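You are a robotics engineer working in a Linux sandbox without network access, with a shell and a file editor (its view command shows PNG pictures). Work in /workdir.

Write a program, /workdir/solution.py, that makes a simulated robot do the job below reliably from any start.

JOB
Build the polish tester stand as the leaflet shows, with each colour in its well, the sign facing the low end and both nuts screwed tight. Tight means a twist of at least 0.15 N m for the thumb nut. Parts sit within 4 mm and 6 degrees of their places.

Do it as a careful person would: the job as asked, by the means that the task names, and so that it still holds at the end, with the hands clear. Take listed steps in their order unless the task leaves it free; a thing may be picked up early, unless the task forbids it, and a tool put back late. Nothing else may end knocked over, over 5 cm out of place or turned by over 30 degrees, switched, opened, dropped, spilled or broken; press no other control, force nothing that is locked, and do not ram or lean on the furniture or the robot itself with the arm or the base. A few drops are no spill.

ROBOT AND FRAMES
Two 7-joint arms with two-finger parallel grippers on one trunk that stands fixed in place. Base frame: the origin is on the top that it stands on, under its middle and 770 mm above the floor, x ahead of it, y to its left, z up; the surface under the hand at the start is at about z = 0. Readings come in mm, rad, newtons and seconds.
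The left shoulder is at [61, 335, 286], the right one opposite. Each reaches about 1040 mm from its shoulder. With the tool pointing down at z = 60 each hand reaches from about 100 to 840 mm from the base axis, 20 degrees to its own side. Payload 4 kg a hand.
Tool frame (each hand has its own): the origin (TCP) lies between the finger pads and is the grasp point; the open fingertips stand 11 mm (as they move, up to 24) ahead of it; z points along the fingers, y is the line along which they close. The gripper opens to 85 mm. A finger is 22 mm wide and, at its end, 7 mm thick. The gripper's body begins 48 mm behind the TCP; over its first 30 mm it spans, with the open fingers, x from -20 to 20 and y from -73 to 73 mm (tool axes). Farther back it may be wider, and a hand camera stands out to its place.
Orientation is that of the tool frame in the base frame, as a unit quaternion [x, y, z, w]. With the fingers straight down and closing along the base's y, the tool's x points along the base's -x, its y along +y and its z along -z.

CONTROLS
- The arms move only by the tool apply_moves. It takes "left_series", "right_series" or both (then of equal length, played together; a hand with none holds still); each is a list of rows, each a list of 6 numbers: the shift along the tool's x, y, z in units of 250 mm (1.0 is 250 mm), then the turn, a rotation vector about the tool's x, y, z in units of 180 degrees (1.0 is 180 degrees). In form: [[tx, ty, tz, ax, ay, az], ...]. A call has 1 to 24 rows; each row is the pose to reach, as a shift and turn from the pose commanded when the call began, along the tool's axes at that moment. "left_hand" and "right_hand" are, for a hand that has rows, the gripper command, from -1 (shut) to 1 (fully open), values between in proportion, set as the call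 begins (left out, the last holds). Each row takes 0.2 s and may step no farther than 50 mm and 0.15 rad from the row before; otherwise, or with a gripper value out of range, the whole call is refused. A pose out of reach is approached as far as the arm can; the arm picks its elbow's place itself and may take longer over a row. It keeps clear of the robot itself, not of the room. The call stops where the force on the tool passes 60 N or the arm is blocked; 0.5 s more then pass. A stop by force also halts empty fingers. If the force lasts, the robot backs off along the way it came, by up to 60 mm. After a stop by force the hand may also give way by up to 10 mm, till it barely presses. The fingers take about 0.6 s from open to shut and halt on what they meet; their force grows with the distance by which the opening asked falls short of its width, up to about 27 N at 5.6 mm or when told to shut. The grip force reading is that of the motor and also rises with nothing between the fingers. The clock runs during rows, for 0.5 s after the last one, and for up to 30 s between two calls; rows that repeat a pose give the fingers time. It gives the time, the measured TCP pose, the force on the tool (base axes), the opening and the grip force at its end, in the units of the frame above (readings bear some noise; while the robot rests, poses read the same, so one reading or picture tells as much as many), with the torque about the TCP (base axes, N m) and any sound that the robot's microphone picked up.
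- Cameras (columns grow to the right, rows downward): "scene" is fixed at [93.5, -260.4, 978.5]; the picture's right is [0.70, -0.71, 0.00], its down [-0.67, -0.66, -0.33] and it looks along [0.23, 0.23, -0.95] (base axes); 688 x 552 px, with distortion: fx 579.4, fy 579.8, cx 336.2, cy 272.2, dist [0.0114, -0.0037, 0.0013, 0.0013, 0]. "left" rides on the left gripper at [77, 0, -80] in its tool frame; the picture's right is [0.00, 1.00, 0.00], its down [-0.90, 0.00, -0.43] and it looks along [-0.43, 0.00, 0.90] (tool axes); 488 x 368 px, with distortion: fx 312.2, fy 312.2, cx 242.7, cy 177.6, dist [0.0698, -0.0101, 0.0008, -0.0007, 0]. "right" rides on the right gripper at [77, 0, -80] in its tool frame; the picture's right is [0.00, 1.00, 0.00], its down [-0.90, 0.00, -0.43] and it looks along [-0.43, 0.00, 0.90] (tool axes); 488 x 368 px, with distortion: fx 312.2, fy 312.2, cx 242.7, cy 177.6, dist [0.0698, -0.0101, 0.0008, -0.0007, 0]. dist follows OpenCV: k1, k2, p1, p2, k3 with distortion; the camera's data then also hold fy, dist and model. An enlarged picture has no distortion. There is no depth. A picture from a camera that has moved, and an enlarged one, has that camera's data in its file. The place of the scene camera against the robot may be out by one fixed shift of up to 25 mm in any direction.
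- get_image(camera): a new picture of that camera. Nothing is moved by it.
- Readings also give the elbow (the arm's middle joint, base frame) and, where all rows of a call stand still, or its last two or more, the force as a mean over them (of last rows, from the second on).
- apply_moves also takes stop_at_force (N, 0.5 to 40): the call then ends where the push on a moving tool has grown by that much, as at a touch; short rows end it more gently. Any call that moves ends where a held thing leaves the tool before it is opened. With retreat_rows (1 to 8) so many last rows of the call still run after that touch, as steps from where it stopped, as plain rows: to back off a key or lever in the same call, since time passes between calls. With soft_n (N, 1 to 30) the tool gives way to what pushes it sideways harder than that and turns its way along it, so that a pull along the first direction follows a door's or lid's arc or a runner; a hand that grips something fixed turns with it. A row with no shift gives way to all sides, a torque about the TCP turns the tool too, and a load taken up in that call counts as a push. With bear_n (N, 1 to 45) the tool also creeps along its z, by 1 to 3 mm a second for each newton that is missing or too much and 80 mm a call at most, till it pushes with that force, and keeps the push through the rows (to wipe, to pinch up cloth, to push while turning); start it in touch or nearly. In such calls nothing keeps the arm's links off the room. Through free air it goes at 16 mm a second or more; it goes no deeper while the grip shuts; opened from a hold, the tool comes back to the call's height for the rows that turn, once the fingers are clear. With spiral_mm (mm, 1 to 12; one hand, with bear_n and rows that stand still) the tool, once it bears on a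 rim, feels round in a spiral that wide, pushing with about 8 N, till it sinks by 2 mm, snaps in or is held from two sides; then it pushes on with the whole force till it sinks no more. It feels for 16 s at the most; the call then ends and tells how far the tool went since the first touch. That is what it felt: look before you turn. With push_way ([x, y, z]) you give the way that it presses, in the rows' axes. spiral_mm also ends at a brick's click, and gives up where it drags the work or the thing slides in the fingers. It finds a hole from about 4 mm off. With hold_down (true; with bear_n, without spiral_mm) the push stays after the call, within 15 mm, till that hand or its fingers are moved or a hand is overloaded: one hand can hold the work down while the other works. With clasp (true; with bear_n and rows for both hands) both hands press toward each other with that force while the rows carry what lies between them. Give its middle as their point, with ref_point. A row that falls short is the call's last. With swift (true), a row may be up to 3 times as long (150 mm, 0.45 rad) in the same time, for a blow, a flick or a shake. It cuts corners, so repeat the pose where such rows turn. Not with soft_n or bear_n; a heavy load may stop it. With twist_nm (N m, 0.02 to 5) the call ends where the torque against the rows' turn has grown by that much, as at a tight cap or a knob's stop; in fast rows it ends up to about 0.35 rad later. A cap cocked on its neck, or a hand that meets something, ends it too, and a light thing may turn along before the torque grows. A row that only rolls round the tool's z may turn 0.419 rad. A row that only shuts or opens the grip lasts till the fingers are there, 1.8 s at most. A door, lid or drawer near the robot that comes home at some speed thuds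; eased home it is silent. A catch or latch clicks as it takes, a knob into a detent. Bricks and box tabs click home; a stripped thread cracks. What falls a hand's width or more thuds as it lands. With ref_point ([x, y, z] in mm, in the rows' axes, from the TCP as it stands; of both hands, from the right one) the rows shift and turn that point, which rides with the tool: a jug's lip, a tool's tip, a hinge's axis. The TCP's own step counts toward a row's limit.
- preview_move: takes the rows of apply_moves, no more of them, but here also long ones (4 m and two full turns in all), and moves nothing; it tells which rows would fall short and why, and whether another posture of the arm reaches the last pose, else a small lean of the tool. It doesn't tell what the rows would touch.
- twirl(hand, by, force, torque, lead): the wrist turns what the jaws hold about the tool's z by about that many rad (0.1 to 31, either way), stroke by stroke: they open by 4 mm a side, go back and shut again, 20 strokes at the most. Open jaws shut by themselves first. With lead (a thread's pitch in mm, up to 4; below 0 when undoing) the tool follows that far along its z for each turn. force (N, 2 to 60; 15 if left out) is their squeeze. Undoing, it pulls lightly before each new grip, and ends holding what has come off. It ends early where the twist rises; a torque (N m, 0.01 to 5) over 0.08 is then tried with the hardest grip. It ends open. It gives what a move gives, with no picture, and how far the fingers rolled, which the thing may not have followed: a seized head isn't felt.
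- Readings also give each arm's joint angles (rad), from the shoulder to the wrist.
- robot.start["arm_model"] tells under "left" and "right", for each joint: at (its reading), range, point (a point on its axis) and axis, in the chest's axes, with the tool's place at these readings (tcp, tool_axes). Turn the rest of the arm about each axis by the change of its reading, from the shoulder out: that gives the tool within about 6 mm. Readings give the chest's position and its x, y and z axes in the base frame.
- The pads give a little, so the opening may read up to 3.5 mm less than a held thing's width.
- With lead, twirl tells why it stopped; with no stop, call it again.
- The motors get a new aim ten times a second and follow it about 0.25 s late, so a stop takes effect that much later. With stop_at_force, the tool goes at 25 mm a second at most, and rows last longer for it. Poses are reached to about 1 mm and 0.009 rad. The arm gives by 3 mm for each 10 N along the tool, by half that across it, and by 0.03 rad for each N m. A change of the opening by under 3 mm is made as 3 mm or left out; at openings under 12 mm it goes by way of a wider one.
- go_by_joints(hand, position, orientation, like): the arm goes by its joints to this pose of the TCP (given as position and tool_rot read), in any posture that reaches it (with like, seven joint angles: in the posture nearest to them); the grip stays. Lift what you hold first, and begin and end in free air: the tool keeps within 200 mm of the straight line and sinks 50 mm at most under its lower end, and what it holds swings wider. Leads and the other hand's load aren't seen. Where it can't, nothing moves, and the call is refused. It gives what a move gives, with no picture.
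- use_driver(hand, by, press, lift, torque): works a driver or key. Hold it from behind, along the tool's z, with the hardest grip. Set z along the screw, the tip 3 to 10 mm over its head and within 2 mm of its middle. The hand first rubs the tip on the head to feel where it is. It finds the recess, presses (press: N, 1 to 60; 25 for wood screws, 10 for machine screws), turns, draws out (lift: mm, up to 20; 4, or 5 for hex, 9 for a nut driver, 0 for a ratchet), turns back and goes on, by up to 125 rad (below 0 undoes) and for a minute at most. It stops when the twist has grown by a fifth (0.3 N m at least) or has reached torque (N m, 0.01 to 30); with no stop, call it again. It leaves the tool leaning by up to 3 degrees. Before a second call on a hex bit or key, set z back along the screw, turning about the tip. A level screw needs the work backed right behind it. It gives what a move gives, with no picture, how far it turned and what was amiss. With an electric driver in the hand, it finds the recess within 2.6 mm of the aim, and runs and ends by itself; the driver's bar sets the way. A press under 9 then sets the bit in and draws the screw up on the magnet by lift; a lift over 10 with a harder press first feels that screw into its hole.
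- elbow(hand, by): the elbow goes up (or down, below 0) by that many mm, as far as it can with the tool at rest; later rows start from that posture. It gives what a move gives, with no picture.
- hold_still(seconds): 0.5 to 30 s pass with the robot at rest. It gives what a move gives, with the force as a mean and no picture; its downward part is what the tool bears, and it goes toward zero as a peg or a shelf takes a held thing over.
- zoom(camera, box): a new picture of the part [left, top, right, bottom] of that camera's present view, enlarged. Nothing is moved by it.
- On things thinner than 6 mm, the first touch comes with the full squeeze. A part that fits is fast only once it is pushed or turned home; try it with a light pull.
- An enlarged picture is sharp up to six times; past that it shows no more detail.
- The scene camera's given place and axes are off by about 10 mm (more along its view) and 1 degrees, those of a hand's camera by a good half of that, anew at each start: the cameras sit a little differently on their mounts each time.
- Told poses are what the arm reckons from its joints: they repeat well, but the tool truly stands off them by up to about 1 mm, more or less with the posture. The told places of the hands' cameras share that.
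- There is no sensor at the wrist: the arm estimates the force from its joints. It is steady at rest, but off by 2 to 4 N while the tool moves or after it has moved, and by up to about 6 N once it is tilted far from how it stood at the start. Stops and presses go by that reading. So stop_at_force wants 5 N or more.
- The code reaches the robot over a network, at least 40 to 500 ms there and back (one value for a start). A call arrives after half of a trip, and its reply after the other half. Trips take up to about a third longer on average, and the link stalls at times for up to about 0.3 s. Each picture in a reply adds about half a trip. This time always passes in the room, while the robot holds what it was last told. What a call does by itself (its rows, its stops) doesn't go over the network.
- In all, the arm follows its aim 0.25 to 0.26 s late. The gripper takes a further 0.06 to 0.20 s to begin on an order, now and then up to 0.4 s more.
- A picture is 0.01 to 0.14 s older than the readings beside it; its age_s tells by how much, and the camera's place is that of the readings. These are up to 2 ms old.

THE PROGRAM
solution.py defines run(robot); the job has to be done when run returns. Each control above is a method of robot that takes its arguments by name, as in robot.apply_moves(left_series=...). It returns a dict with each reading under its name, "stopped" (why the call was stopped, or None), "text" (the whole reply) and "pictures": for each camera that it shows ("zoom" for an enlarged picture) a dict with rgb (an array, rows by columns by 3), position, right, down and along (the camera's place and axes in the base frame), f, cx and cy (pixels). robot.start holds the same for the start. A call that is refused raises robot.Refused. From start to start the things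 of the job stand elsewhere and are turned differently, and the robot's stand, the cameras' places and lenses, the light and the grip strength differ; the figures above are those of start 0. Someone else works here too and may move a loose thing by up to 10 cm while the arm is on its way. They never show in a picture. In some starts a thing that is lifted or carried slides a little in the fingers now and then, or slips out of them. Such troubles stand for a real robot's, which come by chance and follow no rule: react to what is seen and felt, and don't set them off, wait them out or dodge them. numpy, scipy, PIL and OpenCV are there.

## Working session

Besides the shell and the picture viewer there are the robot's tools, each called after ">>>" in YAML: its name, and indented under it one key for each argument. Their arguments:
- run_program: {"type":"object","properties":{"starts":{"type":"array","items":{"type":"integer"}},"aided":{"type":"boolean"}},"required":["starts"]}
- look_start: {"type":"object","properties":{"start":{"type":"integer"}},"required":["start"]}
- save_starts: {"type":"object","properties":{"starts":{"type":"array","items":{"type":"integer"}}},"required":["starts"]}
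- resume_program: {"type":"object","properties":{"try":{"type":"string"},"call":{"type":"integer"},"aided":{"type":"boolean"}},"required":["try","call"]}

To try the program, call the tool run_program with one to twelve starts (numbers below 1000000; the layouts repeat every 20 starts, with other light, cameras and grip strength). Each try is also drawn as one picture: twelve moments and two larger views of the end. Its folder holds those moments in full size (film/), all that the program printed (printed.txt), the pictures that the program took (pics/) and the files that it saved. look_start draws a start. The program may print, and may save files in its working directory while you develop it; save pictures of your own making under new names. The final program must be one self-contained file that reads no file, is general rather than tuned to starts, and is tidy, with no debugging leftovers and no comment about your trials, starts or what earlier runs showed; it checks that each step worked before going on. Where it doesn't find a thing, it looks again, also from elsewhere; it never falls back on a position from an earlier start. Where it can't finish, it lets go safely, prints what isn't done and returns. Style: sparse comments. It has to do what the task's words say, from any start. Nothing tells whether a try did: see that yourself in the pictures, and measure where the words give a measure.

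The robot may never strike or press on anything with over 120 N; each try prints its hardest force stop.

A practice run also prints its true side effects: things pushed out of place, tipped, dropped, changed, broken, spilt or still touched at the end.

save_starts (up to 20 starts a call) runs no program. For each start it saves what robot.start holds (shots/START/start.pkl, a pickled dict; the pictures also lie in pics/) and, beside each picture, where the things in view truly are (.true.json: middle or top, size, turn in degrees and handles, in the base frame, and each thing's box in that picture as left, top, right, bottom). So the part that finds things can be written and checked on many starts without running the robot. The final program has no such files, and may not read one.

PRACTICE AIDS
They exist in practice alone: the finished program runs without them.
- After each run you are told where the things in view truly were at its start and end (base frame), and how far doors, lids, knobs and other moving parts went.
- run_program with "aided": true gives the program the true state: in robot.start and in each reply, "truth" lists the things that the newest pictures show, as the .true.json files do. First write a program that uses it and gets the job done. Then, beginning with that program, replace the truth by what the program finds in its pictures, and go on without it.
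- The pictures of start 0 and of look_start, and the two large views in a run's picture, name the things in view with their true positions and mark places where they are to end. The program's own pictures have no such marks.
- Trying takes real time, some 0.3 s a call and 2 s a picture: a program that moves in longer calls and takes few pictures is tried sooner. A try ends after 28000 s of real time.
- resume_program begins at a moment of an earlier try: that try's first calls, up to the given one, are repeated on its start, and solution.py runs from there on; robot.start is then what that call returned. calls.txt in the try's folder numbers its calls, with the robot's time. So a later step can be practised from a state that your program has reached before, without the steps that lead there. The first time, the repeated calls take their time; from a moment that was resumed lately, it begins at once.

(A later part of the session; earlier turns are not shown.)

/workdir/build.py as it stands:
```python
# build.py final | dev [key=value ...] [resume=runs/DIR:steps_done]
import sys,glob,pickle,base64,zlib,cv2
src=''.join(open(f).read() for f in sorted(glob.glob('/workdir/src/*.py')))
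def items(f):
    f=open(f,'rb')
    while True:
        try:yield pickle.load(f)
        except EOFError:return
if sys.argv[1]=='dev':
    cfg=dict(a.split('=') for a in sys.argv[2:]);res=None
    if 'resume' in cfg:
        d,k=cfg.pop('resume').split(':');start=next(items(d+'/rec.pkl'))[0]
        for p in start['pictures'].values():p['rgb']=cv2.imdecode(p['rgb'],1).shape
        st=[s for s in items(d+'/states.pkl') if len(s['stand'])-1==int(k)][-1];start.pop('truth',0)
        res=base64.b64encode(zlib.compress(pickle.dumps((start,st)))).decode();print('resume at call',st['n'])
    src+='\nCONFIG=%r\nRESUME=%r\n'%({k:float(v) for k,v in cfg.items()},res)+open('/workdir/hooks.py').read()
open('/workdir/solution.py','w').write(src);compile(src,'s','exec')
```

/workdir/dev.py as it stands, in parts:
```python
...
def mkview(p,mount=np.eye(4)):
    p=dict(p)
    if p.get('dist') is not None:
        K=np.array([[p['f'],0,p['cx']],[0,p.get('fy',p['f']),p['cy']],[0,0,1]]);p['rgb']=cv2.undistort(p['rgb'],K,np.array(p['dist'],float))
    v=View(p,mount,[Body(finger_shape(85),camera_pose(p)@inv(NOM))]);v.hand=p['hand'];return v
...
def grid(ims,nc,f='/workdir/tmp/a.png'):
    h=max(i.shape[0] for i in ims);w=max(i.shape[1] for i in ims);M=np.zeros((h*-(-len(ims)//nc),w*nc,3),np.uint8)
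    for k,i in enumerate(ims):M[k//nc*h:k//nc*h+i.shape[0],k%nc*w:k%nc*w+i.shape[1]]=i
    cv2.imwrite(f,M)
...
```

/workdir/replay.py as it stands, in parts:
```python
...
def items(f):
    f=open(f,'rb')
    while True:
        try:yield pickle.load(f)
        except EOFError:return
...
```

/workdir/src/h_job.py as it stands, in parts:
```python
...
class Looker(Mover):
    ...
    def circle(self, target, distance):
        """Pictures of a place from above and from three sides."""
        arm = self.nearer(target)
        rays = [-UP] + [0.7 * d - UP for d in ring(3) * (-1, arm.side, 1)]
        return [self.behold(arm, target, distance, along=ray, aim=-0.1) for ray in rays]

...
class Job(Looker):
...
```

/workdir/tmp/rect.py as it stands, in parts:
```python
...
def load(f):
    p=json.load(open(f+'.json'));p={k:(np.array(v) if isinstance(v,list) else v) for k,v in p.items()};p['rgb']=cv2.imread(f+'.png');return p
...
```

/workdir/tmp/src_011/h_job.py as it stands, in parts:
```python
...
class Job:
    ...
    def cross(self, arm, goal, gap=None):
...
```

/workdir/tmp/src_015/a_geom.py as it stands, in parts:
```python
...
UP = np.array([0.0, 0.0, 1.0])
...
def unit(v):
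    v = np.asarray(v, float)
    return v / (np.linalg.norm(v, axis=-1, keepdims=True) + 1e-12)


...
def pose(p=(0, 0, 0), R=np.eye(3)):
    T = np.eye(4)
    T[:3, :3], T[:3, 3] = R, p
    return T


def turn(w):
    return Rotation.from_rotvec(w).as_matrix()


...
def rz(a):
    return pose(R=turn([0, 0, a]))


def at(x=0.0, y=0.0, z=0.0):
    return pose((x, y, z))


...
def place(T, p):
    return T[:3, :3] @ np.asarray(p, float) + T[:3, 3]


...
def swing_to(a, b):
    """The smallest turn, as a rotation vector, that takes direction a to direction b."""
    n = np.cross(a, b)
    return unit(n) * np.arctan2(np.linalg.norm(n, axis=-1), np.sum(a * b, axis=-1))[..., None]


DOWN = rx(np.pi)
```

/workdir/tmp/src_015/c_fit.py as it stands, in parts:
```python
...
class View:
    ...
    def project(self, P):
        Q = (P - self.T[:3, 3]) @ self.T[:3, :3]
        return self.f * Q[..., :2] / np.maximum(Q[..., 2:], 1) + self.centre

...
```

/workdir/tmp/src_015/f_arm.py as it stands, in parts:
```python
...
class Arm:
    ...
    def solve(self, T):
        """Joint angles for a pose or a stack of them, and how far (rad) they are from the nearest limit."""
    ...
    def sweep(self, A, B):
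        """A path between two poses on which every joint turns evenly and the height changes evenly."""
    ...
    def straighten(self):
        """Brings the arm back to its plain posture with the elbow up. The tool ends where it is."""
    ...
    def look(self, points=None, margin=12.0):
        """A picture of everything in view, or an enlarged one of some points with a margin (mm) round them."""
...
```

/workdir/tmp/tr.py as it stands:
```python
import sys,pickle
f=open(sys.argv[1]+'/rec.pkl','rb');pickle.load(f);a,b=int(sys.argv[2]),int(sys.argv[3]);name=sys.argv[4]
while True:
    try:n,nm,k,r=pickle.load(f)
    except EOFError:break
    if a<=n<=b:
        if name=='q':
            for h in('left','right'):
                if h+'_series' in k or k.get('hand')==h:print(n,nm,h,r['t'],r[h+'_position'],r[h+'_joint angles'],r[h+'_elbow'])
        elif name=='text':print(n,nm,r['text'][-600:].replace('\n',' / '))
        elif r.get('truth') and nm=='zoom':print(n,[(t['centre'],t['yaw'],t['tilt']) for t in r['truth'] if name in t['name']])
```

View /workdir/runs/016_start66/film.png

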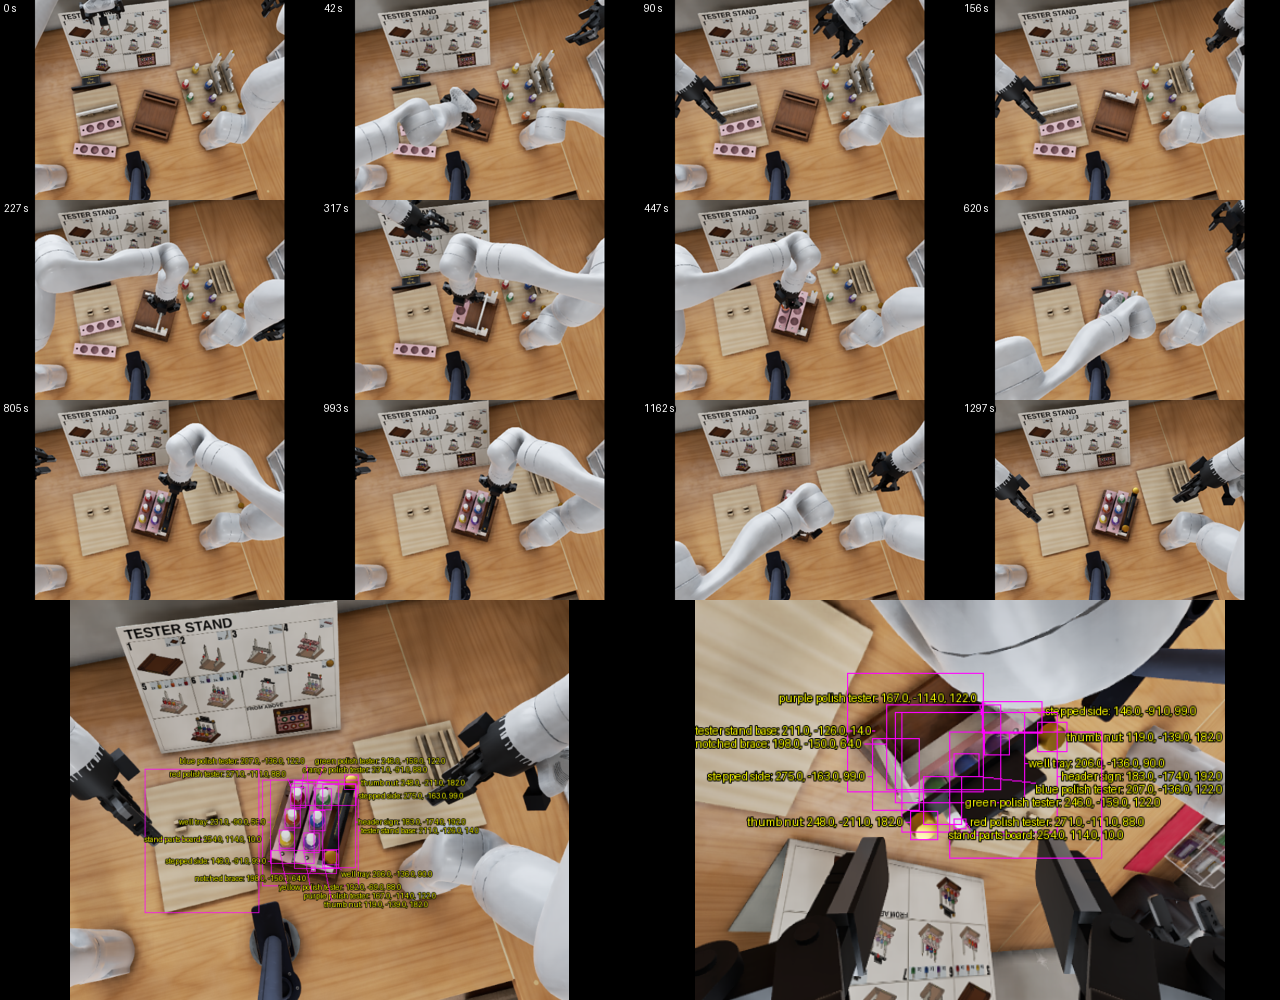

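```bash
cd /workdir; grep -A16 "===== inspect" runs/016_start77/log.txt | cut -c1-250 | head -20; echo; awk -F'[][ ]' '$2>=96 && $2<=118' runs/016_start66/log.txt | cut -c1-250; echo;  awk -F'[][ ]' '$2>=376 && $2<=395' runs/016_start66/log.txt | cut -c1-250; python3 tmp/tr.py runs/016_start66 380 388 q
```

```text
[104 198s] ===== inspect
[112 226s] stand 0.66 (0.8 -0.7 0.5 | -0.1 -0.0 0.1) s[0.2 0.2] s[ 0.5 -0.1]
[112 226s] line_up True 0.65 [0.  0.  0.2] ['0.65', '0.77', '0.52']
[112 226s] line_up True 0.74 [-0.4  0.7 -0.5] ['0.76', '0.74', '0.74']
[112 226s] line_up True 0.64 [-0.4  0.6  0.1] ['0.70', '0.71', '0.48']
[112 226s] line_up True 0.65 [ 0.6  1.  -1.5] ['0.54', '0.72', '0.67']
[112 226s] refit side 0.72 (0.5 0.3 0.1 | 0.0 -0.0 -0.1) ['0.78', '0.74', '0.71', '0.71'] ['0.97', '0.99', '0.89', '0.93']
[112 226s] refit side 0.59 (0.7 0.0 -0.0 | -0.1 0.0 -0.1) ['0.50', '0.74', '0.51', '0.67'] ['0.97', '0.97', '0.62', '0.95']
[112 226s] plan brace left w8 (-2.8 0.0 32.4 | 0.0 165.0 0.0) tilts [15. 15.] True 1.51
[114 233s] plan brace left w8 (-2.8 0.0 32.4 | 0.0 165.0 0.0) tilts [15. 15.] True 1.51
[116 240s] park right [  73.  -129.1  269.5] [-0.3 -1.  -0. ]
[117 242s] elbow 
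[118 247s] go_by_joints 
[120 251s] study 0.95 (-0.6 -0.2 -1.3 | 0.7 0.7 -0.1) [332.7 262.8  36.9] 1.00
[122 254s] feel False to go 0.7 F [ 1.1 -0.4  0.5]  q3 0.15
[123 256s] grip 0 -> 8.1
[126 261s] stand 0.76 (-0.5 0.6 -0.1 | 0.0 -0.0 -0.1) s[0. 0.] s[0.5 0.4]
--
[631 1202s] ===== inspect
[639 1215s] stand 0.77 (-1.5 -0.4 1.3 | -0.3 -0.0 -0.6) s[0.1 0.1] s[0.1 0. ] t[0.4 0.7] t[0.3 0.1]

[96 219s] stand 0.79 (-0.6 0.7 0.7 | 0.1 0.1 -0.2) s[ 0. -0.] s[ 0.1 -0.3]
[98 222s] stand 0.80 (0.1 0.3 -0.3 | -0.0 0.0 0.1) s[ 0.2 -0.2] s[ 0.2 -0.5]
[99 222s] line_up False 0.10 [ 3.5  7.5 -0.2] ['0.09', '0.16', '0.01']
[99 222s] load 0.77 (0.3 0.0 -0.6 | -0.1 -0.6 -0.0)
[99 222s]    part vs seat (-0.8 0.2 71.9 | -0.3 -0.9 -0.1)
[100 225s] feel False to go 0.6 F [-0.1  0.1 -1.4] (-0.2 -0.3 39.7 | -0.1 -0.2 -0.1) q3 -0.46
[101 227s] feel True to go 38.5 F [ 0.1 -0.4  0.2] (-0.6 0.1 35.4 | 0.3 0.3 0.0) q3 -0.46
[102 231s] wiggle True 1 [ 0.7  0.4 -3.3] [-0.6  0.5  1. ]
[103 233s] feel True to go 31.3 F [ 1.3 -0.1  1.4] (0.1 0.5 28.3 | -0.0 -0.4 -0.0) q3 -0.45
[104 237s] wiggle True 1 [ 0.  -0.7 -2.9] [ 0.6 -0.3  0.9]
[105 241s] feel True to go 3.5 F [-0.5 -0.3  1.4] (-0.2 -0.6 0.5 | 0.0 -0.1 -0.2) q3 -0.44
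[106 241s] stand 0.75 (0.4 0.0 -0.1 | -0.0 -0.0 0.1) s[-0.1  0.1] s[-0. -0.]
[107 241s] line_up False 0.08 [ 3.   7.7 -0.2] ['0.14', '0.09', '0.01']
[107 241s] load 0.88 (0.3 0.0 -0.2 | -0.0 -0.6 -0.1)
[107 241s]    part vs seat (-0.8 -0.5 1.0 | 0.2 -0.3 -0.4)
[108 243s] grip 22 -> 22.0
[110 244s] stand 0.72 (-0.2 -0.3 -0.2 | 0.0 -0.0 -0.1) s[ 0.  -0.1] s[ 0.  -0.3]
[111 244s] line_up False 0.08 [2.6 8.4 0. ] ['0.13', '0.12', '0.01']
[111 244s] refit brace 0.85 (-1.8 -0.4 2.7 | 0.1 1.6 -0.1) ['0.96'] ['1.00']
[111 244s] VERIFY FAILED brace
[111 244s] SETBACK <run_path>.Setback: it doesn't sit in its place
[112 246s] plan brace left w8 (-2.8 0.0 32.4 | 0.0 165.0 0.0) tilts [13. 15.] True 1.81
[114 249s] plan brace left w8 (-2.8 0.0 32.4 | 0.0 165.0 0.0) tilts [14. 15.] True 1.67
[115 251s] park right [  18.5 -433.9  256.9] [-0.5 -0.9  0. ]
[117 254s] study 0.99 (0.7 0.5 -1.3 | -0.3 -0.8 -0.3) [ 199.5 -148.4   64.8] 1.00

[376 731s] plan nut left w25 (4.9 0.0 29.4 | -0.0 -165.0 -0.0) tilts [15. 15.] False 3.61
[377 735s] park right [ -65.8 -527.1  401.3] ()
[379 739s] study 0.82 (-0.1 0.7 0.1 | -0.8 -1.0 -0.0) [ 170.1 -424.4   17.7] 1.00
[381 744s] feel False to go 1.3 F [1.7 0.6 2.3]  q3 0.47
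[382 745s] grip 0 -> 25.1
[384 752s] go_by_joints 
[386 755s] SETBACK <run_path>.Setback: the right arm stopped: stopped in row 7 (right hand): the force on the tool passed its limit at 60 N (the readings are from after the stop); the commanded pose is now the measured one
[391 764s] load 0.82 (1.3 0.3 -2.4 | 0.1 -0.6 -0.0)
[393 768s] feel True to go 1.3 F [-1.5  2.7  2.9]  q3 0.08
[394 769s] grip 40 -> 39.1
380 apply_moves left 741.7 [173.0, -412.8, 67.2] [1.532, 1.14, 0.48, 0.801, -0.623, 1.063, 0.721] [80.9, -53.0, 458.8]
381 apply_moves left 743.8 [171.4, -420.5, 38.2] [1.525, 1.196, 0.466, 0.768, -0.627, 1.035, 0.712] [83.9, -62.2, 438.0]
382 apply_moves left 745.2 [171.5, -420.2, 39.1] [1.536, 1.197, 0.501, 0.766, -0.661, 1.047, 0.724] [80.0, -63.1, 435.8]
383 apply_moves left 746.5 [171.7, -420.8, 69.8] [1.532, 1.164, 0.504, 0.74, -0.641, 1.101, 0.702] [80.9, -56.9, 449.1]
384 go_by_joints right 751.7 [-65.4, -527.1, 401.3] [-1.606, -0.003, 0.37, 1.609, 0.133, 1.819, -0.34] [54.0, -330.1, 707.0]
385 apply_moves right 753.8 [123.0, -577.8, 455.8] [-1.293, -0.065, 0.126, 1.452, -0.082, 1.848, -0.291] [48.1, -306.0, 706.1]
386 apply_moves right 755.2 [109.3, -576.8, 454.5] [-1.304, -0.07, 0.154, 1.461, -0.073, 1.852, -0.284] [47.0, -304.0, 706.0]
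387 apply_moves left 756.5 [171.9, -421.1, 94.9] [1.527, 1.138, 0.506, 0.71, -0.623, 1.15, 0.682] [82.8, -52.7, 458.9]
388 apply_moves left 761.4 [194.2, 80.4, 281.4] [1.105, 0.094, 0.272, 1.887, -0.222, 1.351, 2.379] [83.0, 296.0, 705.1]
```

```bash
cd /workdir; awk -F'[][ ]' '$2>=303 && $2<=365' runs/016_start79/log.txt | cut -c1-230; python3 tmp/tr.py runs/016_start79 305 345 purple; echo;  awk -F'[][ ]' '$2>=470 && $2<=545' runs/016_start80/log.txt | cut -c1-230; python3 tmp/tr.py runs/016_start80 472 536 nut
```

```text
[304 516s] study 0.54 (0.3 -0.0 0.3 | -0.4 0.3 -0.0) [ 309.  -310.4   20.7] 0.13
[306 519s] feel False to go 0.6 F [0.9 2.1 0.9]  q3 -0.14
[307 520s] grip 0 -> 17.5
[310 528s] park left [ 88.2  80.6 279. ] ()
[314 539s] park right [ 281.2 -390.5  277.4] ()
[316 548s] park left [547.8 129.7 556.5] ()
[319 554s] load 0.63 (3.5 0.4 13.4 | -0.1 -1.8 -0.0)
[321 557s] feel True to go 16.6 F [ 2.5  1.8 -9.2]  q3 -0.19
[321 557s] SETBACK <run_path>.Setback: it met something on its way down
[326 566s] load 0.60 (3.5 0.6 13.2 | 0.0 -1.7 -0.0)
[328 568s] feel True to go 16.2 F [ -1.3   0.1 -14.6]  q3 -0.43
[328 568s] SETBACK <run_path>.Setback: it met something on its way down
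[333 574s] load 0.60 (3.7 0.6 13.1 | 0.0 -1.9 -0.0)
[335 576s] feel True to go 16.0 F [ -2.1  -1.2 -15.8]  q3 -0.44
[335 576s] SETBACK <run_path>.Setback: it met something on its way down
[340 582s] load 0.66 (7.5 1.3 -1.0 | 0.0 -8.1 -0.1)
[342 585s] feel False to go 0.8 F [-0.3 -1.3  1.6]  q3 -0.44
[343 586s] grip 32 -> 32.5
[345 587s] plan purple tester left w18 (3.0 0.0 69.2 | -0.0 -165.0 -0.0) tilts [15. 15.] True 1.33
[346 592s] park right [ 302.3 -391.   269.4] ()
[347 597s] go_by_joints 
[349 600s] plan purple tester left w18 (3.0 0.0 69.2 | -0.0 -165.0 -0.0) tilts [15. 15.] True 1.18
[350 602s] park right [ 317.3 -569.5  378. ] None
[352 605s] study 0.73 (-0.5 1.4 -0.1 | 0.3 -0.0 -0.0) [ 310.9 -300.2   43.7] 1.00
[354 608s] feel False to go 0.7 F [ 1.9 -1.   0.4]  q3 0.05
[355 609s] grip 0 -> 17.8
[359 617s] stand 0.74 (-0.1 -0.6 0.3 | 0.1 -0.0 -0.1) s[-0.1  0.1] s[-0.1 -0.1] t[ 0.  -0.4] t[-0.6 -0. ]
[361 619s] stand 0.75 (0.5 -0.1 0.4 | -0.1 -0.1 -0.1) s[-0. -0.] s[-0.1  0.3] t[ 0.  -0.1] t[-0.6  0.1]
[362 619s] line_up True 0.61 [-1.8  0.1  1.7] ['0.51', '0.48', '0.73', '0.73']
[362 619s] load 0.55 (-0.1 0.5 0.8 | 0.1 -0.7 -0.0)
[362 619s]    part vs seat (-0.3 0.1 48.6 | 0.2 -0.5 0.0)
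[363 623s] feel False to go 0.7 F [1.2 0.  0.8] (-0.1 0.4 15.3 | 0.1 0.1 -0.0) q3 -0.63
[364 625s] feel False to go 3.1 F [-2.5  1.6  5.9] (0.2 -0.3 0.1 | 0.1 -0.2 0.0) q3 -0.62
[365 625s] stand 0.75 (0.3 -0.3 -0.7 | 0.0 0.1 0.0) s[0. 0.] s[-0.2  0.1] t[-0. -0.] t[-0.1  0.3]
313 [([477.0, 152.0, 253.0], -104.0, 8)]
319 [([478.0, 151.0, 61.0], -104.0, 8)]
324 [([322.0, -301.0, 240.0], 166.0, 6)]
326 [([311.0, -301.0, 56.0], 166.0, 6)]
331 [([318.0, -301.0, 239.0], 166.0, 7)]
333 [([311.0, -300.0, 56.0], 166.0, 7)]
338 [([319.0, -301.0, 239.0], 166.0, 6)]
340 [([311.0, -300.0, 56.0], 166.0, 6)]
345 [([311.0, -300.0, 44.0], 166.0, 0)]

[470 899s] park right [ 317.2 -426.9  391.2] ()
[472 903s] plan nut left w25 (4.9 0.0 29.4 | -0.0 -165.0 -0.0) tilts [15. 15.] False 3.62
[473 907s] park right [ 488.2 -365.5  493.9] ()
[475 911s] study 0.80 (-0.1 -3.7 20.3 | -0.1 180.0 1.3) [ 220.1 -399.5   10.5] -1.00
[475 911s] SETBACK <run_path>.Setback: it lies otherwise than it seemed
[476 914s] plan nut left w25 (17.7 0.0 -6.7 | 68.9 -0.0 -166.3) tilts [44. 45.] False 12.09
[478 920s] plan nut left w25 (17.7 0.0 -6.7 | 68.9 -0.0 -166.3) tilts [47. 45.] False 12.34
[480 926s] study 0.80 (0.2 0.5 0.8 | -0.4 -0.0 0.0) [ 220.2 -400.6    9.4] -1.00
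[482 931s] feel False to go 0.1 F [0.5 1.3 0.4]  q3 -0.63
[483 932s] grip 0 -> 24.5
[489 944s] load 0.79 (0.4 0.9 -1.3 | -0.0 0.2 -0.1)
[491 948s] feel False to go 1.9 F [ 0.  -1.   2.1]  q3 0.08
[492 949s] grip 40 -> 39.1
[494 950s] plan nut right w25 (15.6 0.0 26.6 | 166.3 0.0 -68.9) tilts [45. 45.] False 6.04
[496 960s] park left [208.4 252.3 292.2] ()
[498 964s] plan nut right w25 (15.6 0.0 26.6 | 166.3 0.0 -68.9) tilts [41. 45.] False 5.60
[499 968s] park left [374.9 413.3 507.6] ()
[501 973s] study 0.74 (1.8 -0.9 -0.1 | -1.5 0.8 0.0) [406.6 176.3  20.7] 0.08
[503 978s] feel False to go 0.5 F [1.1 0.7 0.6]  q3 -0.58
[504 979s] grip 0 -> 25.2
[510 991s] load 0.72 (-1.5 -0.9 -1.7 | -0.2 0.5 0.1)
[512 995s] feel False to go 2.2 F [-0.7 -0.3  4.5]  q3 -0.06
[513 996s] grip 40 -> 40.1
[515 998s] plan nut right w25 (0.0 0.0 30.0 | 0.0 180.0 0.0) tilts [0. 0.] True 0.42
[517 1003s] plan nut right w25 (0.0 0.0 30.0 | 0.0 180.0 0.0) tilts [0. 0.] True 0.43
[518 1007s] elbow 
[519 1009s] park left [242.2 350.8 335.7] None
[521 1013s] study 0.01 (-0.1 -0.2 0.5 | 0.1 0.1 -0.0) [408.9 179.7  17.7] 1.00
[521 1013s] forget nut
[521 1013s] SETBACK <run_path>.Setback: it doesn't look as expected
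[524 1024s] park right [ 194.4 -227.7  292.9] ()
[531 1037s] go_by_joints 
[533 1041s] locate nut (array([363.6, 224.3,  16.9]), '1.00')
[533 1041s] rediscover nut (array([363.3, 224.3,  15.7]), '(363.5 224.0 6.0 | -1.7 -1.0 4.0)') 16 s
[533 1041s] plan nut right w25 (0.0 0.0 30.0 | 0.0 180.0 0.0) tilts [2. 0.] True 0.96
[534 1060s] park left [174.6 319.9 341.9] ()
[536 1064s] plan nut right w25 (0.0 0.0 30.0 | 0.0 180.0 0.0) tilts [2. 0.] True 0.81
[538 1068s] study 0.84 (-0.1 0.1 1.7 | 0.9 1.1 -0.2) [361.5 223.2  17.2] 1.00
[540 1072s] feel False to go 1.0 F [0.4 0.4 1.4]  q3 -0.19
[541 1074s] grip 0 -> 25.5
[545 1083s] stand 0.81 (-1.0 0.3 0.2 | 0.0 -0.1 0.3) s[ 0. -0.] s[ 0.1 -0.1] t[0.1 0.3] t[ 0.4 -0.2]
[545 1083s] stand 0.81 (-0.3 -0.1 -0.3 | 0.0 0.2 0.2) s[0. 0.] s[ 0.1 -0.1] t[0.1 0.3] t[ 0.4 -0.2]
472 [([279.0, 89.0, 182.0], -43.0, 0), ([219.0, -399.0, 10.0], 108.0, 180)]
475 [([279.0, 89.0, 182.0], -43.0, 0), ([219.0, -399.0, 10.0], 108.0, 180)]
478 [([279.0, 89.0, 182.0], -43.0, 0), ([219.0, -399.0, 10.0], 108.0, 180)]
480 [([279.0, 89.0, 182.0], -43.0, 0), ([219.0, -399.0, 10.0], 108.0, 180)]
487 [([279.0, 89.0, 182.0], -43.0, 0), ([356.0, 223.0, 266.0], -118.0, 88)]
489 [([279.0, 89.0, 182.0], -43.0, 0), ([410.0, 180.0, 47.0], -118.0, 88)]
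494 [([279.0, 89.0, 182.0], -43.0, 0), ([407.0, 177.0, 21.0], -118.0, 90)]
498 [([279.0, 89.0, 182.0], -43.0, 0), ([407.0, 177.0, 21.0], -118.0, 90)]
501 [([279.0, 89.0, 182.0], -43.0, 0), ([407.0, 177.0, 21.0], -118.0, 90)]
508 [([279.0, 89.0, 182.0], -43.0, 0), ([411.0, 180.0, 260.0], 91.0, 4)]
510 [([279.0, 89.0, 182.0], -43.0, 0), ([410.0, 180.0, 41.0], 92.0, 4)]
515 [([279.0, 89.0, 182.0], -43.0, 0), ([408.0, 180.0, 18.0], 91.0, 0)]
517 [([279.0, 89.0, 182.0], -43.0, 0), ([408.0, 180.0, 18.0], 91.0, 0)]
521 [([279.0, 89.0, 182.0], -43.0, 0), ([362.0, 224.0, 18.0], 91.0, 0)]
526 [([279.0, 89.0, 182.0], -43.0, 0), ([362.0, 224.0, 18.0], 91.0, 0)]
528 [([279.0, 89.0, 182.0], -43.0, 0), ([362.0, 224.0, 18.0], 91.0, 0)]
530 [([279.0, 89.0, 182.0], -43.0, 0), ([362.0, 224.0, 18.0], 91.0, 0)]
533 [([279.0, 89.0, 182.0], -43.0, 0), ([362.0, 224.0, 18.0], 91.0, 0)]
536 [([279.0, 89.0, 182.0], -43.0, 0), ([362.0, 224.0, 18.0], 91.0, 0)]
```

```bash
cd /workdir; python3 - <<'E'
import sys;exec(open('dev.py').read())
f=open('runs/016_start66/rec.pkl','rb');st,_=pickle.load(f);print(st['pictures']['scene']['position'])
prev=None
while True:
    n,nm,k,r=pickle.load(f)
    if n==385:
        T=pose(prev['right_position'],Rotation.from_quat(prev['right_tool_rot']).as_matrix())
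        for row in k['right_series']:
            P=T@pose(np.array(row[:3])*250,turn(np.array(row[3:])*np.pi));print(P[:3,3].round(),P[:3,2].round(2),P[:3,0].round(2))
        print(k.keys(),r['text'])
    if n==386:break
    if 'right_position' in r:prev=r
E
python3 - <<'E'
import json,glob
seen={}
for f in glob.glob('/workdir/shots/6/pics/*.true.json'):
    t=json.load(open(f));t=t if isinstance(t,list) else t['things']
    for x in t:
        if not any(k in x['name'] for k in ('tester','nut','side','tray','brace','sign')):print({k:v for k,v in x.items() if k!='box'})
E
python3 - <<'E'
import pickle
f=open('/workdir/runs/016_start66/rec.pkl','rb');pickle.load(f);S={}
while True:
    try:n,nm,k,r=pickle.load(f)
    except EOFError:break
    for x in r.get('truth') or []:
        if not any(k in x['name'] for k in ('tester','nut','side','tray','brace','sign')):S[x['name'],tuple(x.get('centre',()))]=(n,{k:v for k,v in x.items() if k not in('box','name')})
for k,v in S.items():print(k[0],v)
E
```

```text
[   4.6  -55.2 1037.1]
[ -65. -527.  401.] [-0.    0.31 -0.95] [-0.69 -0.69 -0.22]
[ -39. -545.  411.] [-0.01  0.26 -0.96] [-0.62 -0.76 -0.2 ]
[  18. -570.  431.] [ 0.01  0.18 -0.98] [-0.45 -0.88 -0.17]
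[  80. -581.  450.] [ 0.05  0.12 -0.99] [-0.25 -0.96 -0.13]
[ 143. -576.  469.] [ 0.11  0.08 -0.99] [-0.05 -1.   -0.08]
[ 203. -556.  488.] [ 0.18  0.06 -0.98] [ 0.16 -0.99 -0.03]
[ 230. -541.  498.] [ 0.21  0.06 -0.98] [ 0.26 -0.97 -0.  ]
[ 230. -541.  498.] [ 0.21  0.06 -0.98] [ 0.26 -0.97 -0.  ]
dict_keys(['right_series', 'right_hand', 'swift']) t: 753.8
left_position: [172.2, -420.6, 69.9]
left_tool_rot: [-0.603, 0.786, -0.086, -0.101]
left_ft_force: [-2.0, -1.5, 0.0]
left_torque: [0.11, -0.14, -0.09]
left_finger_gap: 25.1
left_grasp_force: 33.6
left_joint angles: [1.532, 1.162, 0.504, 0.742, -0.641, 1.1, 0.702]
left_elbow: [81.0, -56.9, 449.9]
right_position: [123.0, -577.8, 455.8]
right_tool_rot: [-0.663, 0.746, 0.017, 0.062]
right_ft_force: [0.7, 1.3, -1.6]
right_torque: [-0.21, 0.08, 0.23]
right_finger_gap: 85.2
right_grasp_force: 0.1
right_joint angles: [-1.293, -0.065, 0.126, 1.452, -0.082, 1.848, -0.291]
right_elbow: [48.1, -306.0, 706.1]
right joints allow a turn about the tool's z of: [2.793, -3.316]
the right forearm leant on something, up to 37 N
chest position: [0.1, 0.2, 285.8]
chest axes: [[1.0, 0.0001, -0.0001], [-0.0001, 1.0, 0.0], [0.0001, 0.0, 1.0]]
hardest press of base, trunk or arm so far: 34 N
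stops so far: 1, the hardest at 60 N
stopped in row 7 (right hand): the force on the tool passed its limit at 60 N (the readings are from after the stop); the commanded pose is now the measured one
{'name': 'leaflet', 'centre': [547.0, -51.0, 133.0], 'size': [420.0, 193.0, 265.0], 'yaw': -95.0, 'tilt': 0, 'foot_top_z': [0.0, 265.0]}
{'name': 'leaflet', 'centre': [547.0, -51.0, 133.0], 'size': [420.0, 193.0, 265.0], 'yaw': -95.0, 'tilt': 0, 'foot_top_z': [0.0, 265.0]}
{'name': 'leaflet', 'centre': [547.0, -51.0, 133.0], 'size': [420.0, 193.0, 265.0], 'yaw': -95.0, 'tilt': 0, 'foot_top_z': [0.0, 265.0]}
leaflet (518, {'centre': [547.0, -51.0, 133.0], 'size': [420.0, 193.0, 265.0], 'yaw': -95.0, 'tilt': 0, 'foot_top_z': [0.0, 265.0]})
stand parts board (637, {'centre': [254.0, 114.0, 10.0], 'size': [200.0, 280.0, 20.0], 'yaw': -90.0, 'tilt': 0, 'foot_top_z': [0.0, 20.0]})
polish board (627, {'centre': [265.0, -390.0, 10.0], 'size': [240.0, 260.0, 20.0], 'yaw': -90.0, 'tilt': 0, 'foot_top_z': [0.0, 20.0]})
white drawer unit top drawer (290, {'centre': [230.0, -864.0, 211.0], 'handles': [[230.0, -696.0, 223.0]], 'moves': 'slides', 'axis': [0.0, 1.0, 0.0], 'now': -0.0, 'shut_open': [0.0, 250.0]})
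```

```bash
cd /workdir; cp -r src tmp/src_016; cat > solution.py <<'E'
import numpy as np, pickle
from scipy.spatial.transform import Rotation
def run(robot):
    out=[]
    def go(hand,p,z):
        z=np.array(z,float);z/=np.linalg.norm(z);y=np.cross(z,[0,0,1]);y/=np.linalg.norm(y);x=np.cross(y,z)
        try:
            r=robot.go_by_joints(hand=hand,position=list(p),orientation=Rotation.from_matrix(np.c_[x,y,z]).as_quat().tolist())
            out.append(robot.get_image(camera=hand)['pictures'][hand])
        except robot.Refused as e:print(e)
    go('left',(480,150,520),(-0.15,-1,0.35))
    go('left',(450,150,520),(-0.7,-1,0.45))
    go('left',(420,330,520),(1,-0.1,0.3))
    go('right',(420,-150,520),(-0.2,1,0.35))
    pickle.dump(out,open('look.pkl','wb'))
E
```

```text
(no output)
```

>>> run_program:
  starts: [66,77,80]
  aided: true

```text
start 66: the program ran to its end; ended at 1 s after 4 calls; force stops 0; side effects: none; picture: runs/017_start66/film.png
truly, at the start (base frame, mm): tester stand base middle [212.0, -126.0, 14.0], turned 150.0 degrees; stepped side middle [305.0, -430.0, 93.0], turned -90.0 degrees; well tray middle [125.0, 155.0, 16.0], turned 71.0 degrees; stepped side middle [305.0, -485.0, 93.0], turned -90.0 degrees; well tray middle [218.0, 113.0, 16.0], turned -90.0 degrees; notched brace middle [288.0, 114.0, 26.0], turned -90.0 degrees; header sign middle [434.0, 123.0, 8.0], turned -94.0 degrees; red polish tester middle [311.0, -287.0, 44.0], turned -155.0 degrees; orange polish tester middle [154.0, -334.0, 44.0], turned 2.0 degrees; yellow polish tester middle [374.0, -353.0, 44.0], turned -157.0 degrees; green polish tester middle [249.0, -290.0, 44.0], turned -50.0 degrees; blue polish tester middle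 [286.0, -387.0, 44.0], turned -159.0 degrees; purple polish tester middle [220.0, -384.0, 44.0], turned -178.0 degrees; thumb nut middle [170.0, -425.0, 18.0], turned -90.0 degrees; thumb nut middle [164.0, -504.0, 18.0], turned -134.0 degrees; leaflet middle [547.0, -51.0, 133.0], turned -95.0 degrees
truly, at the end (base frame, mm): tester stand base middle [212.0, -126.0, 14.0], turned 150.0 degrees; stepped side middle [305.0, -430.0, 93.0], turned -90.0 degrees; well tray middle [125.0, 155.0, 16.0], turned 71.0 degrees; stepped side middle [305.0, -485.0, 93.0], turned -90.0 degrees; well tray middle [218.0, 113.0, 16.0], turned -90.0 degrees; notched brace middle [288.0, 114.0, 26.0], turned -90.0 degrees; header sign middle [434.0, 123.0, 8.0], turned -94.0 degrees; red polish tester middle [311.0, -287.0, 44.0], turned -155.0 degrees; orange polish tester middle [154.0, -334.0, 44.0], turned 2.0 degrees; yellow polish tester middle [374.0, -353.0, 44.0], turned -157.0 degrees; green polish tester middle [249.0, -290.0, 44.0], turned -50.0 degrees; blue polish tester middle [286.0, -387.0, 44.0], turned -159.0 degrees; purple polish tester middle [220.0, -384.0, 44.0], turned -178.0 degrees; thumb nut middle [170.0, -425.0, 18.0], turned -90.0 degrees; thumb nut middle [164.0, -504.0, 18.0], turned -134.0 degrees; leaflet middle [547.0, -51.0, 133.0], turned -95.0 degrees
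it found no way there; nothing moved
it found no way there; nothing moved
it found no way there; nothing moved
it found no way there; nothing moved

start 77: the program ran to its end; ended at 1 s after 4 calls; force stops 0; side effects: none; picture: runs/017_start77/film.png
truly, at the start (base frame, mm): tester stand base middle [303.0, 31.0, 14.0], turned 162.0 degrees; stepped side middle [355.0, -280.0, 93.0], turned -90.0 degrees; well tray middle [183.0, 260.0, 16.0], turned -86.0 degrees; stepped side middle [355.0, -335.0, 93.0], turned -90.0 degrees; well tray middle [257.0, 265.0, 16.0], turned -86.0 degrees; notched brace middle [327.0, 271.0, 26.0], turned -86.0 degrees; header sign middle [420.0, 334.0, 36.0], turned -131.0 degrees; red polish tester middle [219.0, -222.0, 44.0], turned -72.0 degrees; orange polish tester middle [126.0, -200.0, 16.0], turned -93.0 degrees; yellow polish tester middle [319.0, -138.0, 44.0], turned -40.0 degrees; green polish tester middle [403.0, -220.0, 44.0], turned -180.0 degrees; blue polish tester middle [250.0, -157.0, 44.0], turned 44.0 degrees; purple polish tester middle [288.0, -238.0, 44.0], turned 128.0 degrees; thumb nut middle [220.0, -275.0, 18.0], turned -90.0 degrees; thumb nut middle [211.0, -396.0, 10.0], turned -120.0 degrees; leaflet middle [596.0, -27.0, 133.0], turned -89.0 degrees
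truly, at the end (base frame, mm): tester stand base middle [303.0, 31.0, 14.0], turned 162.0 degrees; stepped side middle [355.0, -280.0, 93.0], turned -90.0 degrees; well tray middle [183.0, 260.0, 16.0], turned -86.0 degrees; stepped side middle [355.0, -335.0, 93.0], turned -90.0 degrees; well tray middle [257.0, 265.0, 16.0], turned -86.0 degrees; notched brace middle [327.0, 271.0, 26.0], turned -86.0 degrees; header sign middle [420.0, 334.0, 36.0], turned -131.0 degrees; red polish tester middle [219.0, -222.0, 44.0], turned -72.0 degrees; orange polish tester middle [126.0, -200.0, 16.0], turned -93.0 degrees; yellow polish tester middle [319.0, -138.0, 44.0], turned -40.0 degrees; green polish tester middle [403.0, -220.0, 44.0], turned -180.0 degrees; blue polish tester middle [250.0, -157.0, 44.0], turned 44.0 degrees; purple polish tester middle [288.0, -238.0, 44.0], turned 128.0 degrees; thumb nut middle [220.0, -275.0, 18.0], turned -90.0 degrees; thumb nut middle [211.0, -396.0, 10.0], turned -120.0 degrees; leaflet middle [596.0, -27.0, 133.0], turned -89.0 degrees
it found no way there; nothing moved
it found no way there; nothing moved
it found no way there; nothing moved
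it found no way there; nothing moved

start 80: the program ran to its end; ended at 1 s after 4 calls; force stops 0; side effects: none; picture: runs/017_start80/film.png
truly, at the start (base frame, mm): tester stand base middle [332.0, 13.0, 14.0], turned -18.0 degrees; stepped side middle [355.0, -280.0, 93.0], turned -90.0 degrees; well tray middle [172.0, 240.0, 16.0], turned 81.0 degrees; stepped side middle [355.0, -335.0, 93.0], turned -90.0 degrees; well tray middle [254.0, 316.0, 16.0], turned 90.0 degrees; notched brace middle [323.0, 262.0, 26.0], turned -93.0 degrees; header sign middle [410.0, 230.0, 36.0], turned 84.0 degrees; red polish tester middle [438.0, -193.0, 44.0], turned 4.0 degrees; orange polish tester middle [311.0, -237.0, 44.0], turned -126.0 degrees; yellow polish tester middle [286.0, -164.0, 44.0], turned 73.0 degrees; green polish tester middle [340.0, -173.0, 44.0], turned -16.0 degrees; blue polish tester middle [126.0, -155.0, 15.0], turned -92.0 degrees; purple polish tester middle [412.0, -137.0, 44.0], turned 107.0 degrees; thumb nut middle [210.0, -218.0, 18.0], turned 171.0 degrees; thumb nut middle [219.0, -399.0, 10.0], turned 108.0 degrees; polish board middle [315.0, -240.0, 10.0], turned -90.0 degrees
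truly, at the end (base frame, mm): tester stand base middle [332.0, 13.0, 14.0], turned -18.0 degrees; stepped side middle [355.0, -280.0, 93.0], turned -90.0 degrees; well tray middle [172.0, 240.0, 16.0], turned 81.0 degrees; stepped side middle [355.0, -335.0, 93.0], turned -90.0 degrees; well tray middle [254.0, 316.0, 16.0], turned 90.0 degrees; notched brace middle [323.0, 262.0, 26.0], turned -93.0 degrees; header sign middle [410.0, 230.0, 36.0], turned 84.0 degrees; red polish tester middle [438.0, -193.0, 44.0], turned 4.0 degrees; orange polish tester middle [311.0, -237.0, 44.0], turned -126.0 degrees; yellow polish tester middle [286.0, -164.0, 44.0], turned 73.0 degrees; green polish tester middle [340.0, -173.0, 44.0], turned -16.0 degrees; blue polish tester middle [126.0, -155.0, 15.0], turned -92.0 degrees; purple polish tester middle [412.0, -137.0, 44.0], turned 107.0 degrees; thumb nut middle [210.0, -218.0, 18.0], turned 171.0 degrees; thumb nut middle [219.0, -399.0, 10.0], turned 108.0 degrees; polish board middle [315.0, -240.0, 10.0], turned -90.0 degrees
it found no way there; nothing moved
it found no way there; nothing moved
it found no way there; nothing moved
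it found no way there; nothing moved
```

```bash
cd /workdir; python3 build.py final; cat >> solution.py <<'E'

import pickle
def run(robot):
    job=Job(robot);out=[];rng=np.random.default_rng(0)
    for arm in job.arms:
        if arm.is_cramped:arm.straighten()
    for arm,targets in ((job.arms[0],[(150,-750,650),(600,-500,800)]),(job.arms[1],[(150,750,650)])):
        home=arm.T
        for t in targets:
            best=None
            for _ in range(6000):
                p=rng.uniform((300,-60,450),(470,120,700))*(1,arm.side,1);z=unit(unit(np.array(t)-p)+rng.normal(size=3)*.3);T=pose(p,turn(swing_to(UP,z)))@rz(rng.uniform(0,7))
                C=T@arm.camera;c=np.linalg.norm(C[:3,2]-unit(np.array(t)-C[:3,3]))
                if arm.solve(T)[1]>.1 and place(T,(0,0,-330))[0]<520 and (best is None or c<best[0]):best=c,T
            try:
                arm.go(arm.sweep(arm.T,best[1]));out.append(robot.get_image(camera=arm.hand)['pictures'][arm.hand])
            except Exception as e:print(repr(e))
        try:arm.go(arm.sweep(arm.T,at(350,330*arm.side,350)@DOWN@rz(1.5)))
        except Exception as e:print(repr(e))
    pickle.dump(out,open('look.pkl','wb'))
E
```

```text
(no output)
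```

>>> run_program:
  starts: [66]
  aided: true

```text
start 66: the program ran to its end; ended at 31 s after 10 calls; force stops 0; side effects: none; picture: runs/018_start66/film.png
truly, at the start (base frame, mm): tester stand base middle [212.0, -126.0, 14.0], turned 150.0 degrees; stepped side middle [305.0, -430.0, 93.0], turned -90.0 degrees; well tray middle [125.0, 155.0, 16.0], turned 71.0 degrees; stepped side middle [305.0, -485.0, 93.0], turned -90.0 degrees; well tray middle [218.0, 113.0, 16.0], turned -90.0 degrees; notched brace middle [288.0, 114.0, 26.0], turned -90.0 degrees; header sign middle [434.0, 123.0, 8.0], turned -94.0 degrees; red polish tester middle [311.0, -287.0, 44.0], turned -155.0 degrees; orange polish tester middle [154.0, -334.0, 44.0], turned 2.0 degrees; yellow polish tester middle [374.0, -353.0, 44.0], turned -157.0 degrees; green polish tester middle [249.0, -290.0, 44.0], turned -50.0 degrees; blue polish tester middle [286.0, -387.0, 44.0], turned -159.0 degrees; purple polish tester middle [220.0, -384.0, 44.0], turned -178.0 degrees; thumb nut middle [170.0, -425.0, 18.0], turned -90.0 degrees; thumb nut middle [164.0, -504.0, 18.0], turned -134.0 degrees; leaflet middle [547.0, -51.0, 133.0], turned -95.0 degrees
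truly, at the end (base frame, mm): tester stand base middle [212.0, -126.0, 14.0], turned 150.0 degrees; stepped side middle [305.0, -430.0, 93.0], turned -90.0 degrees; well tray middle [125.0, 155.0, 16.0], turned 71.0 degrees; stepped side middle [305.0, -485.0, 93.0], turned -90.0 degrees; well tray middle [218.0, 113.0, 16.0], turned -90.0 degrees; notched brace middle [288.0, 114.0, 26.0], turned -90.0 degrees; header sign middle [434.0, 123.0, 8.0], turned -94.0 degrees; red polish tester middle [311.0, -287.0, 44.0], turned -155.0 degrees; orange polish tester middle [154.0, -334.0, 44.0], turned 2.0 degrees; yellow polish tester middle [374.0, -353.0, 44.0], turned -157.0 degrees; green polish tester middle [249.0, -290.0, 44.0], turned -50.0 degrees; blue polish tester middle [286.0, -387.0, 44.0], turned -159.0 degrees; purple polish tester middle [220.0, -384.0, 44.0], turned -178.0 degrees; thumb nut middle [170.0, -425.0, 18.0], turned -90.0 degrees; thumb nut middle [164.0, -504.0, 18.0], turned -134.0 degrees; polish board middle [265.0, -390.0, 10.0], turned -90.0 degrees
truly, parts that move: white drawer unit top drawer slides from 0 (shut) to 250 (open) mm: -0 at the start, -0 to -0 on the way, -0 at the end
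```

```bash
cd /workdir; cat runs/018_start66/printed.txt; python3 - <<'E'
exec(open('dev.py').read())
P=pickle.load(open('runs/018_start66/look.pkl','rb'));ims=[]
for p in P:
    print(np.array(p['position']),np.array(p['along']),np.array(p['right']))
    v=mkview(dict(p,hand='l'));im=cv2.resize(v.rgb,None,fx=1.5,fy=1.5)[...,::-1].copy()
    for q in [(48,-306,706),(105,-605,760),(100,-650,700),(100,-650,500),(300,-650,500),(300,-650,700)]:
        u=v.project(np.array(q,float))*1.5
        if abs(u).max()<2000:cv2.circle(im,tuple(u.astype(int)),3,(0,0,255),-1);cv2.putText(im,str(q),tuple(u.astype(int)),0,.4,(0,0,255))
    ims.append(im)
grid(ims,2)
E
```

```text
[540.6  31.5 554.5] [-0.45 -0.89  0.1 ] [-0.29  0.25  0.92]
[270.5  85.6 497.8] [ 0.46 -0.79  0.4 ] [ 0.72  0.06 -0.69]
[ 424.7 -190.2  591.1] [-0.28  0.96  0.04] [-0.81 -0.21 -0.55]
```

View /workdir/tmp/a.png

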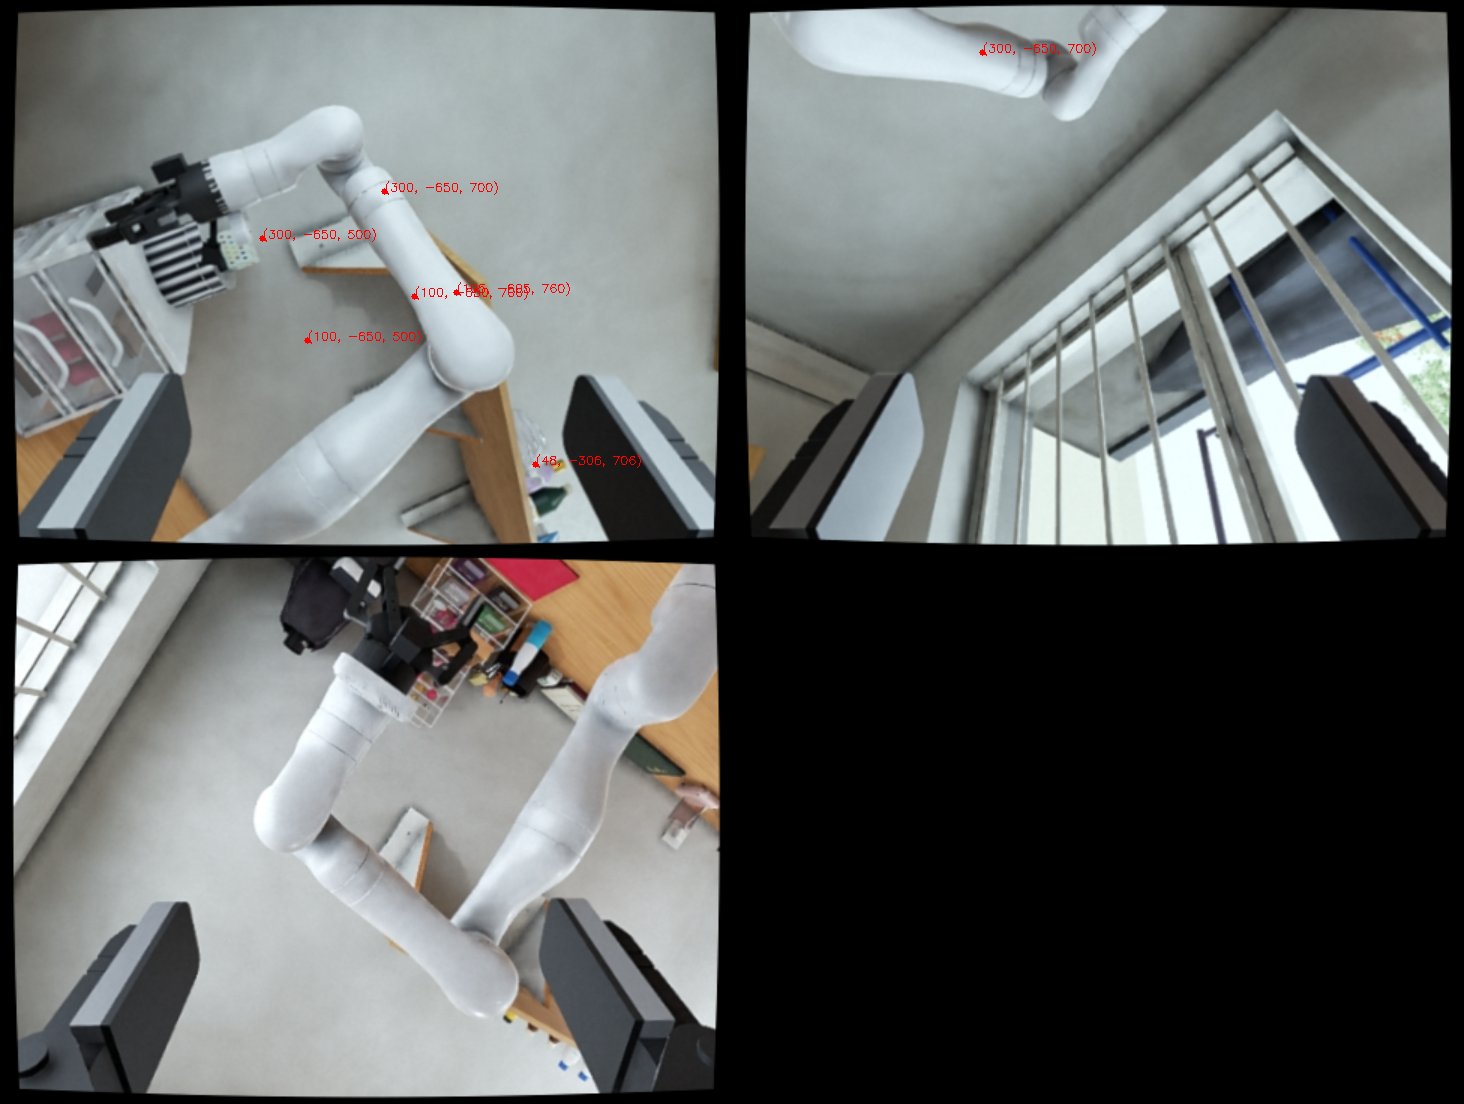

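```bash
cd /workdir; python3 build.py final; cat >> solution.py <<'E'

import pickle
def run(robot):
    job=Job(robot);out=[];rng=np.random.default_rng(0)
    for arm in job.arms:
        if arm.is_cramped:arm.straighten()
    job.arms[0].go(job.arms[0].sweep(job.arms[0].T,at(400,330,330)@DOWN@rz(1.5)))
    for arm in job.arms[::-1]:
        for lo,hi,t in (((330,330,450),(430,420,560),(0,900,750)),((330,120,650),(430,220,760),(0,900,750)),((420,420,700),(520,500,800),(0,900,750))):
            best=None;t=np.array(t)*(1,arm.side,1)
            for _ in range(9000):
                p=rng.uniform(lo,hi)*(1,arm.side,1)-(0,60,0);z=unit(unit(np.array(t)-p)+rng.normal(size=3)*.35);T=pose(p,turn(swing_to(UP,z)))@rz(rng.uniform(0,7))
                C=T@arm.camera;c=np.linalg.norm(C[:3,2]-unit(np.array(t)-C[:3,3]))
                if arm.solve(T)[1]>.05 and place(T,(0,0,-330))[0]<600 and (best is None or c<best[0]):best=c,T
            try:
                arm.go(arm.sweep(arm.T,best[1]));out.append(robot.zoom(camera=arm.hand,box=[0,0,488,368])['pictures']['zoom'])
            except Exception as e:print(repr(e))
        try:arm.go(arm.sweep(arm.T,at(400,330*arm.side,330)@DOWN@rz(1.5)))
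        except Exception as e:print(repr(e))
    pickle.dump(out,open('look.pkl','wb'))
E
```

```text
(no output)
```

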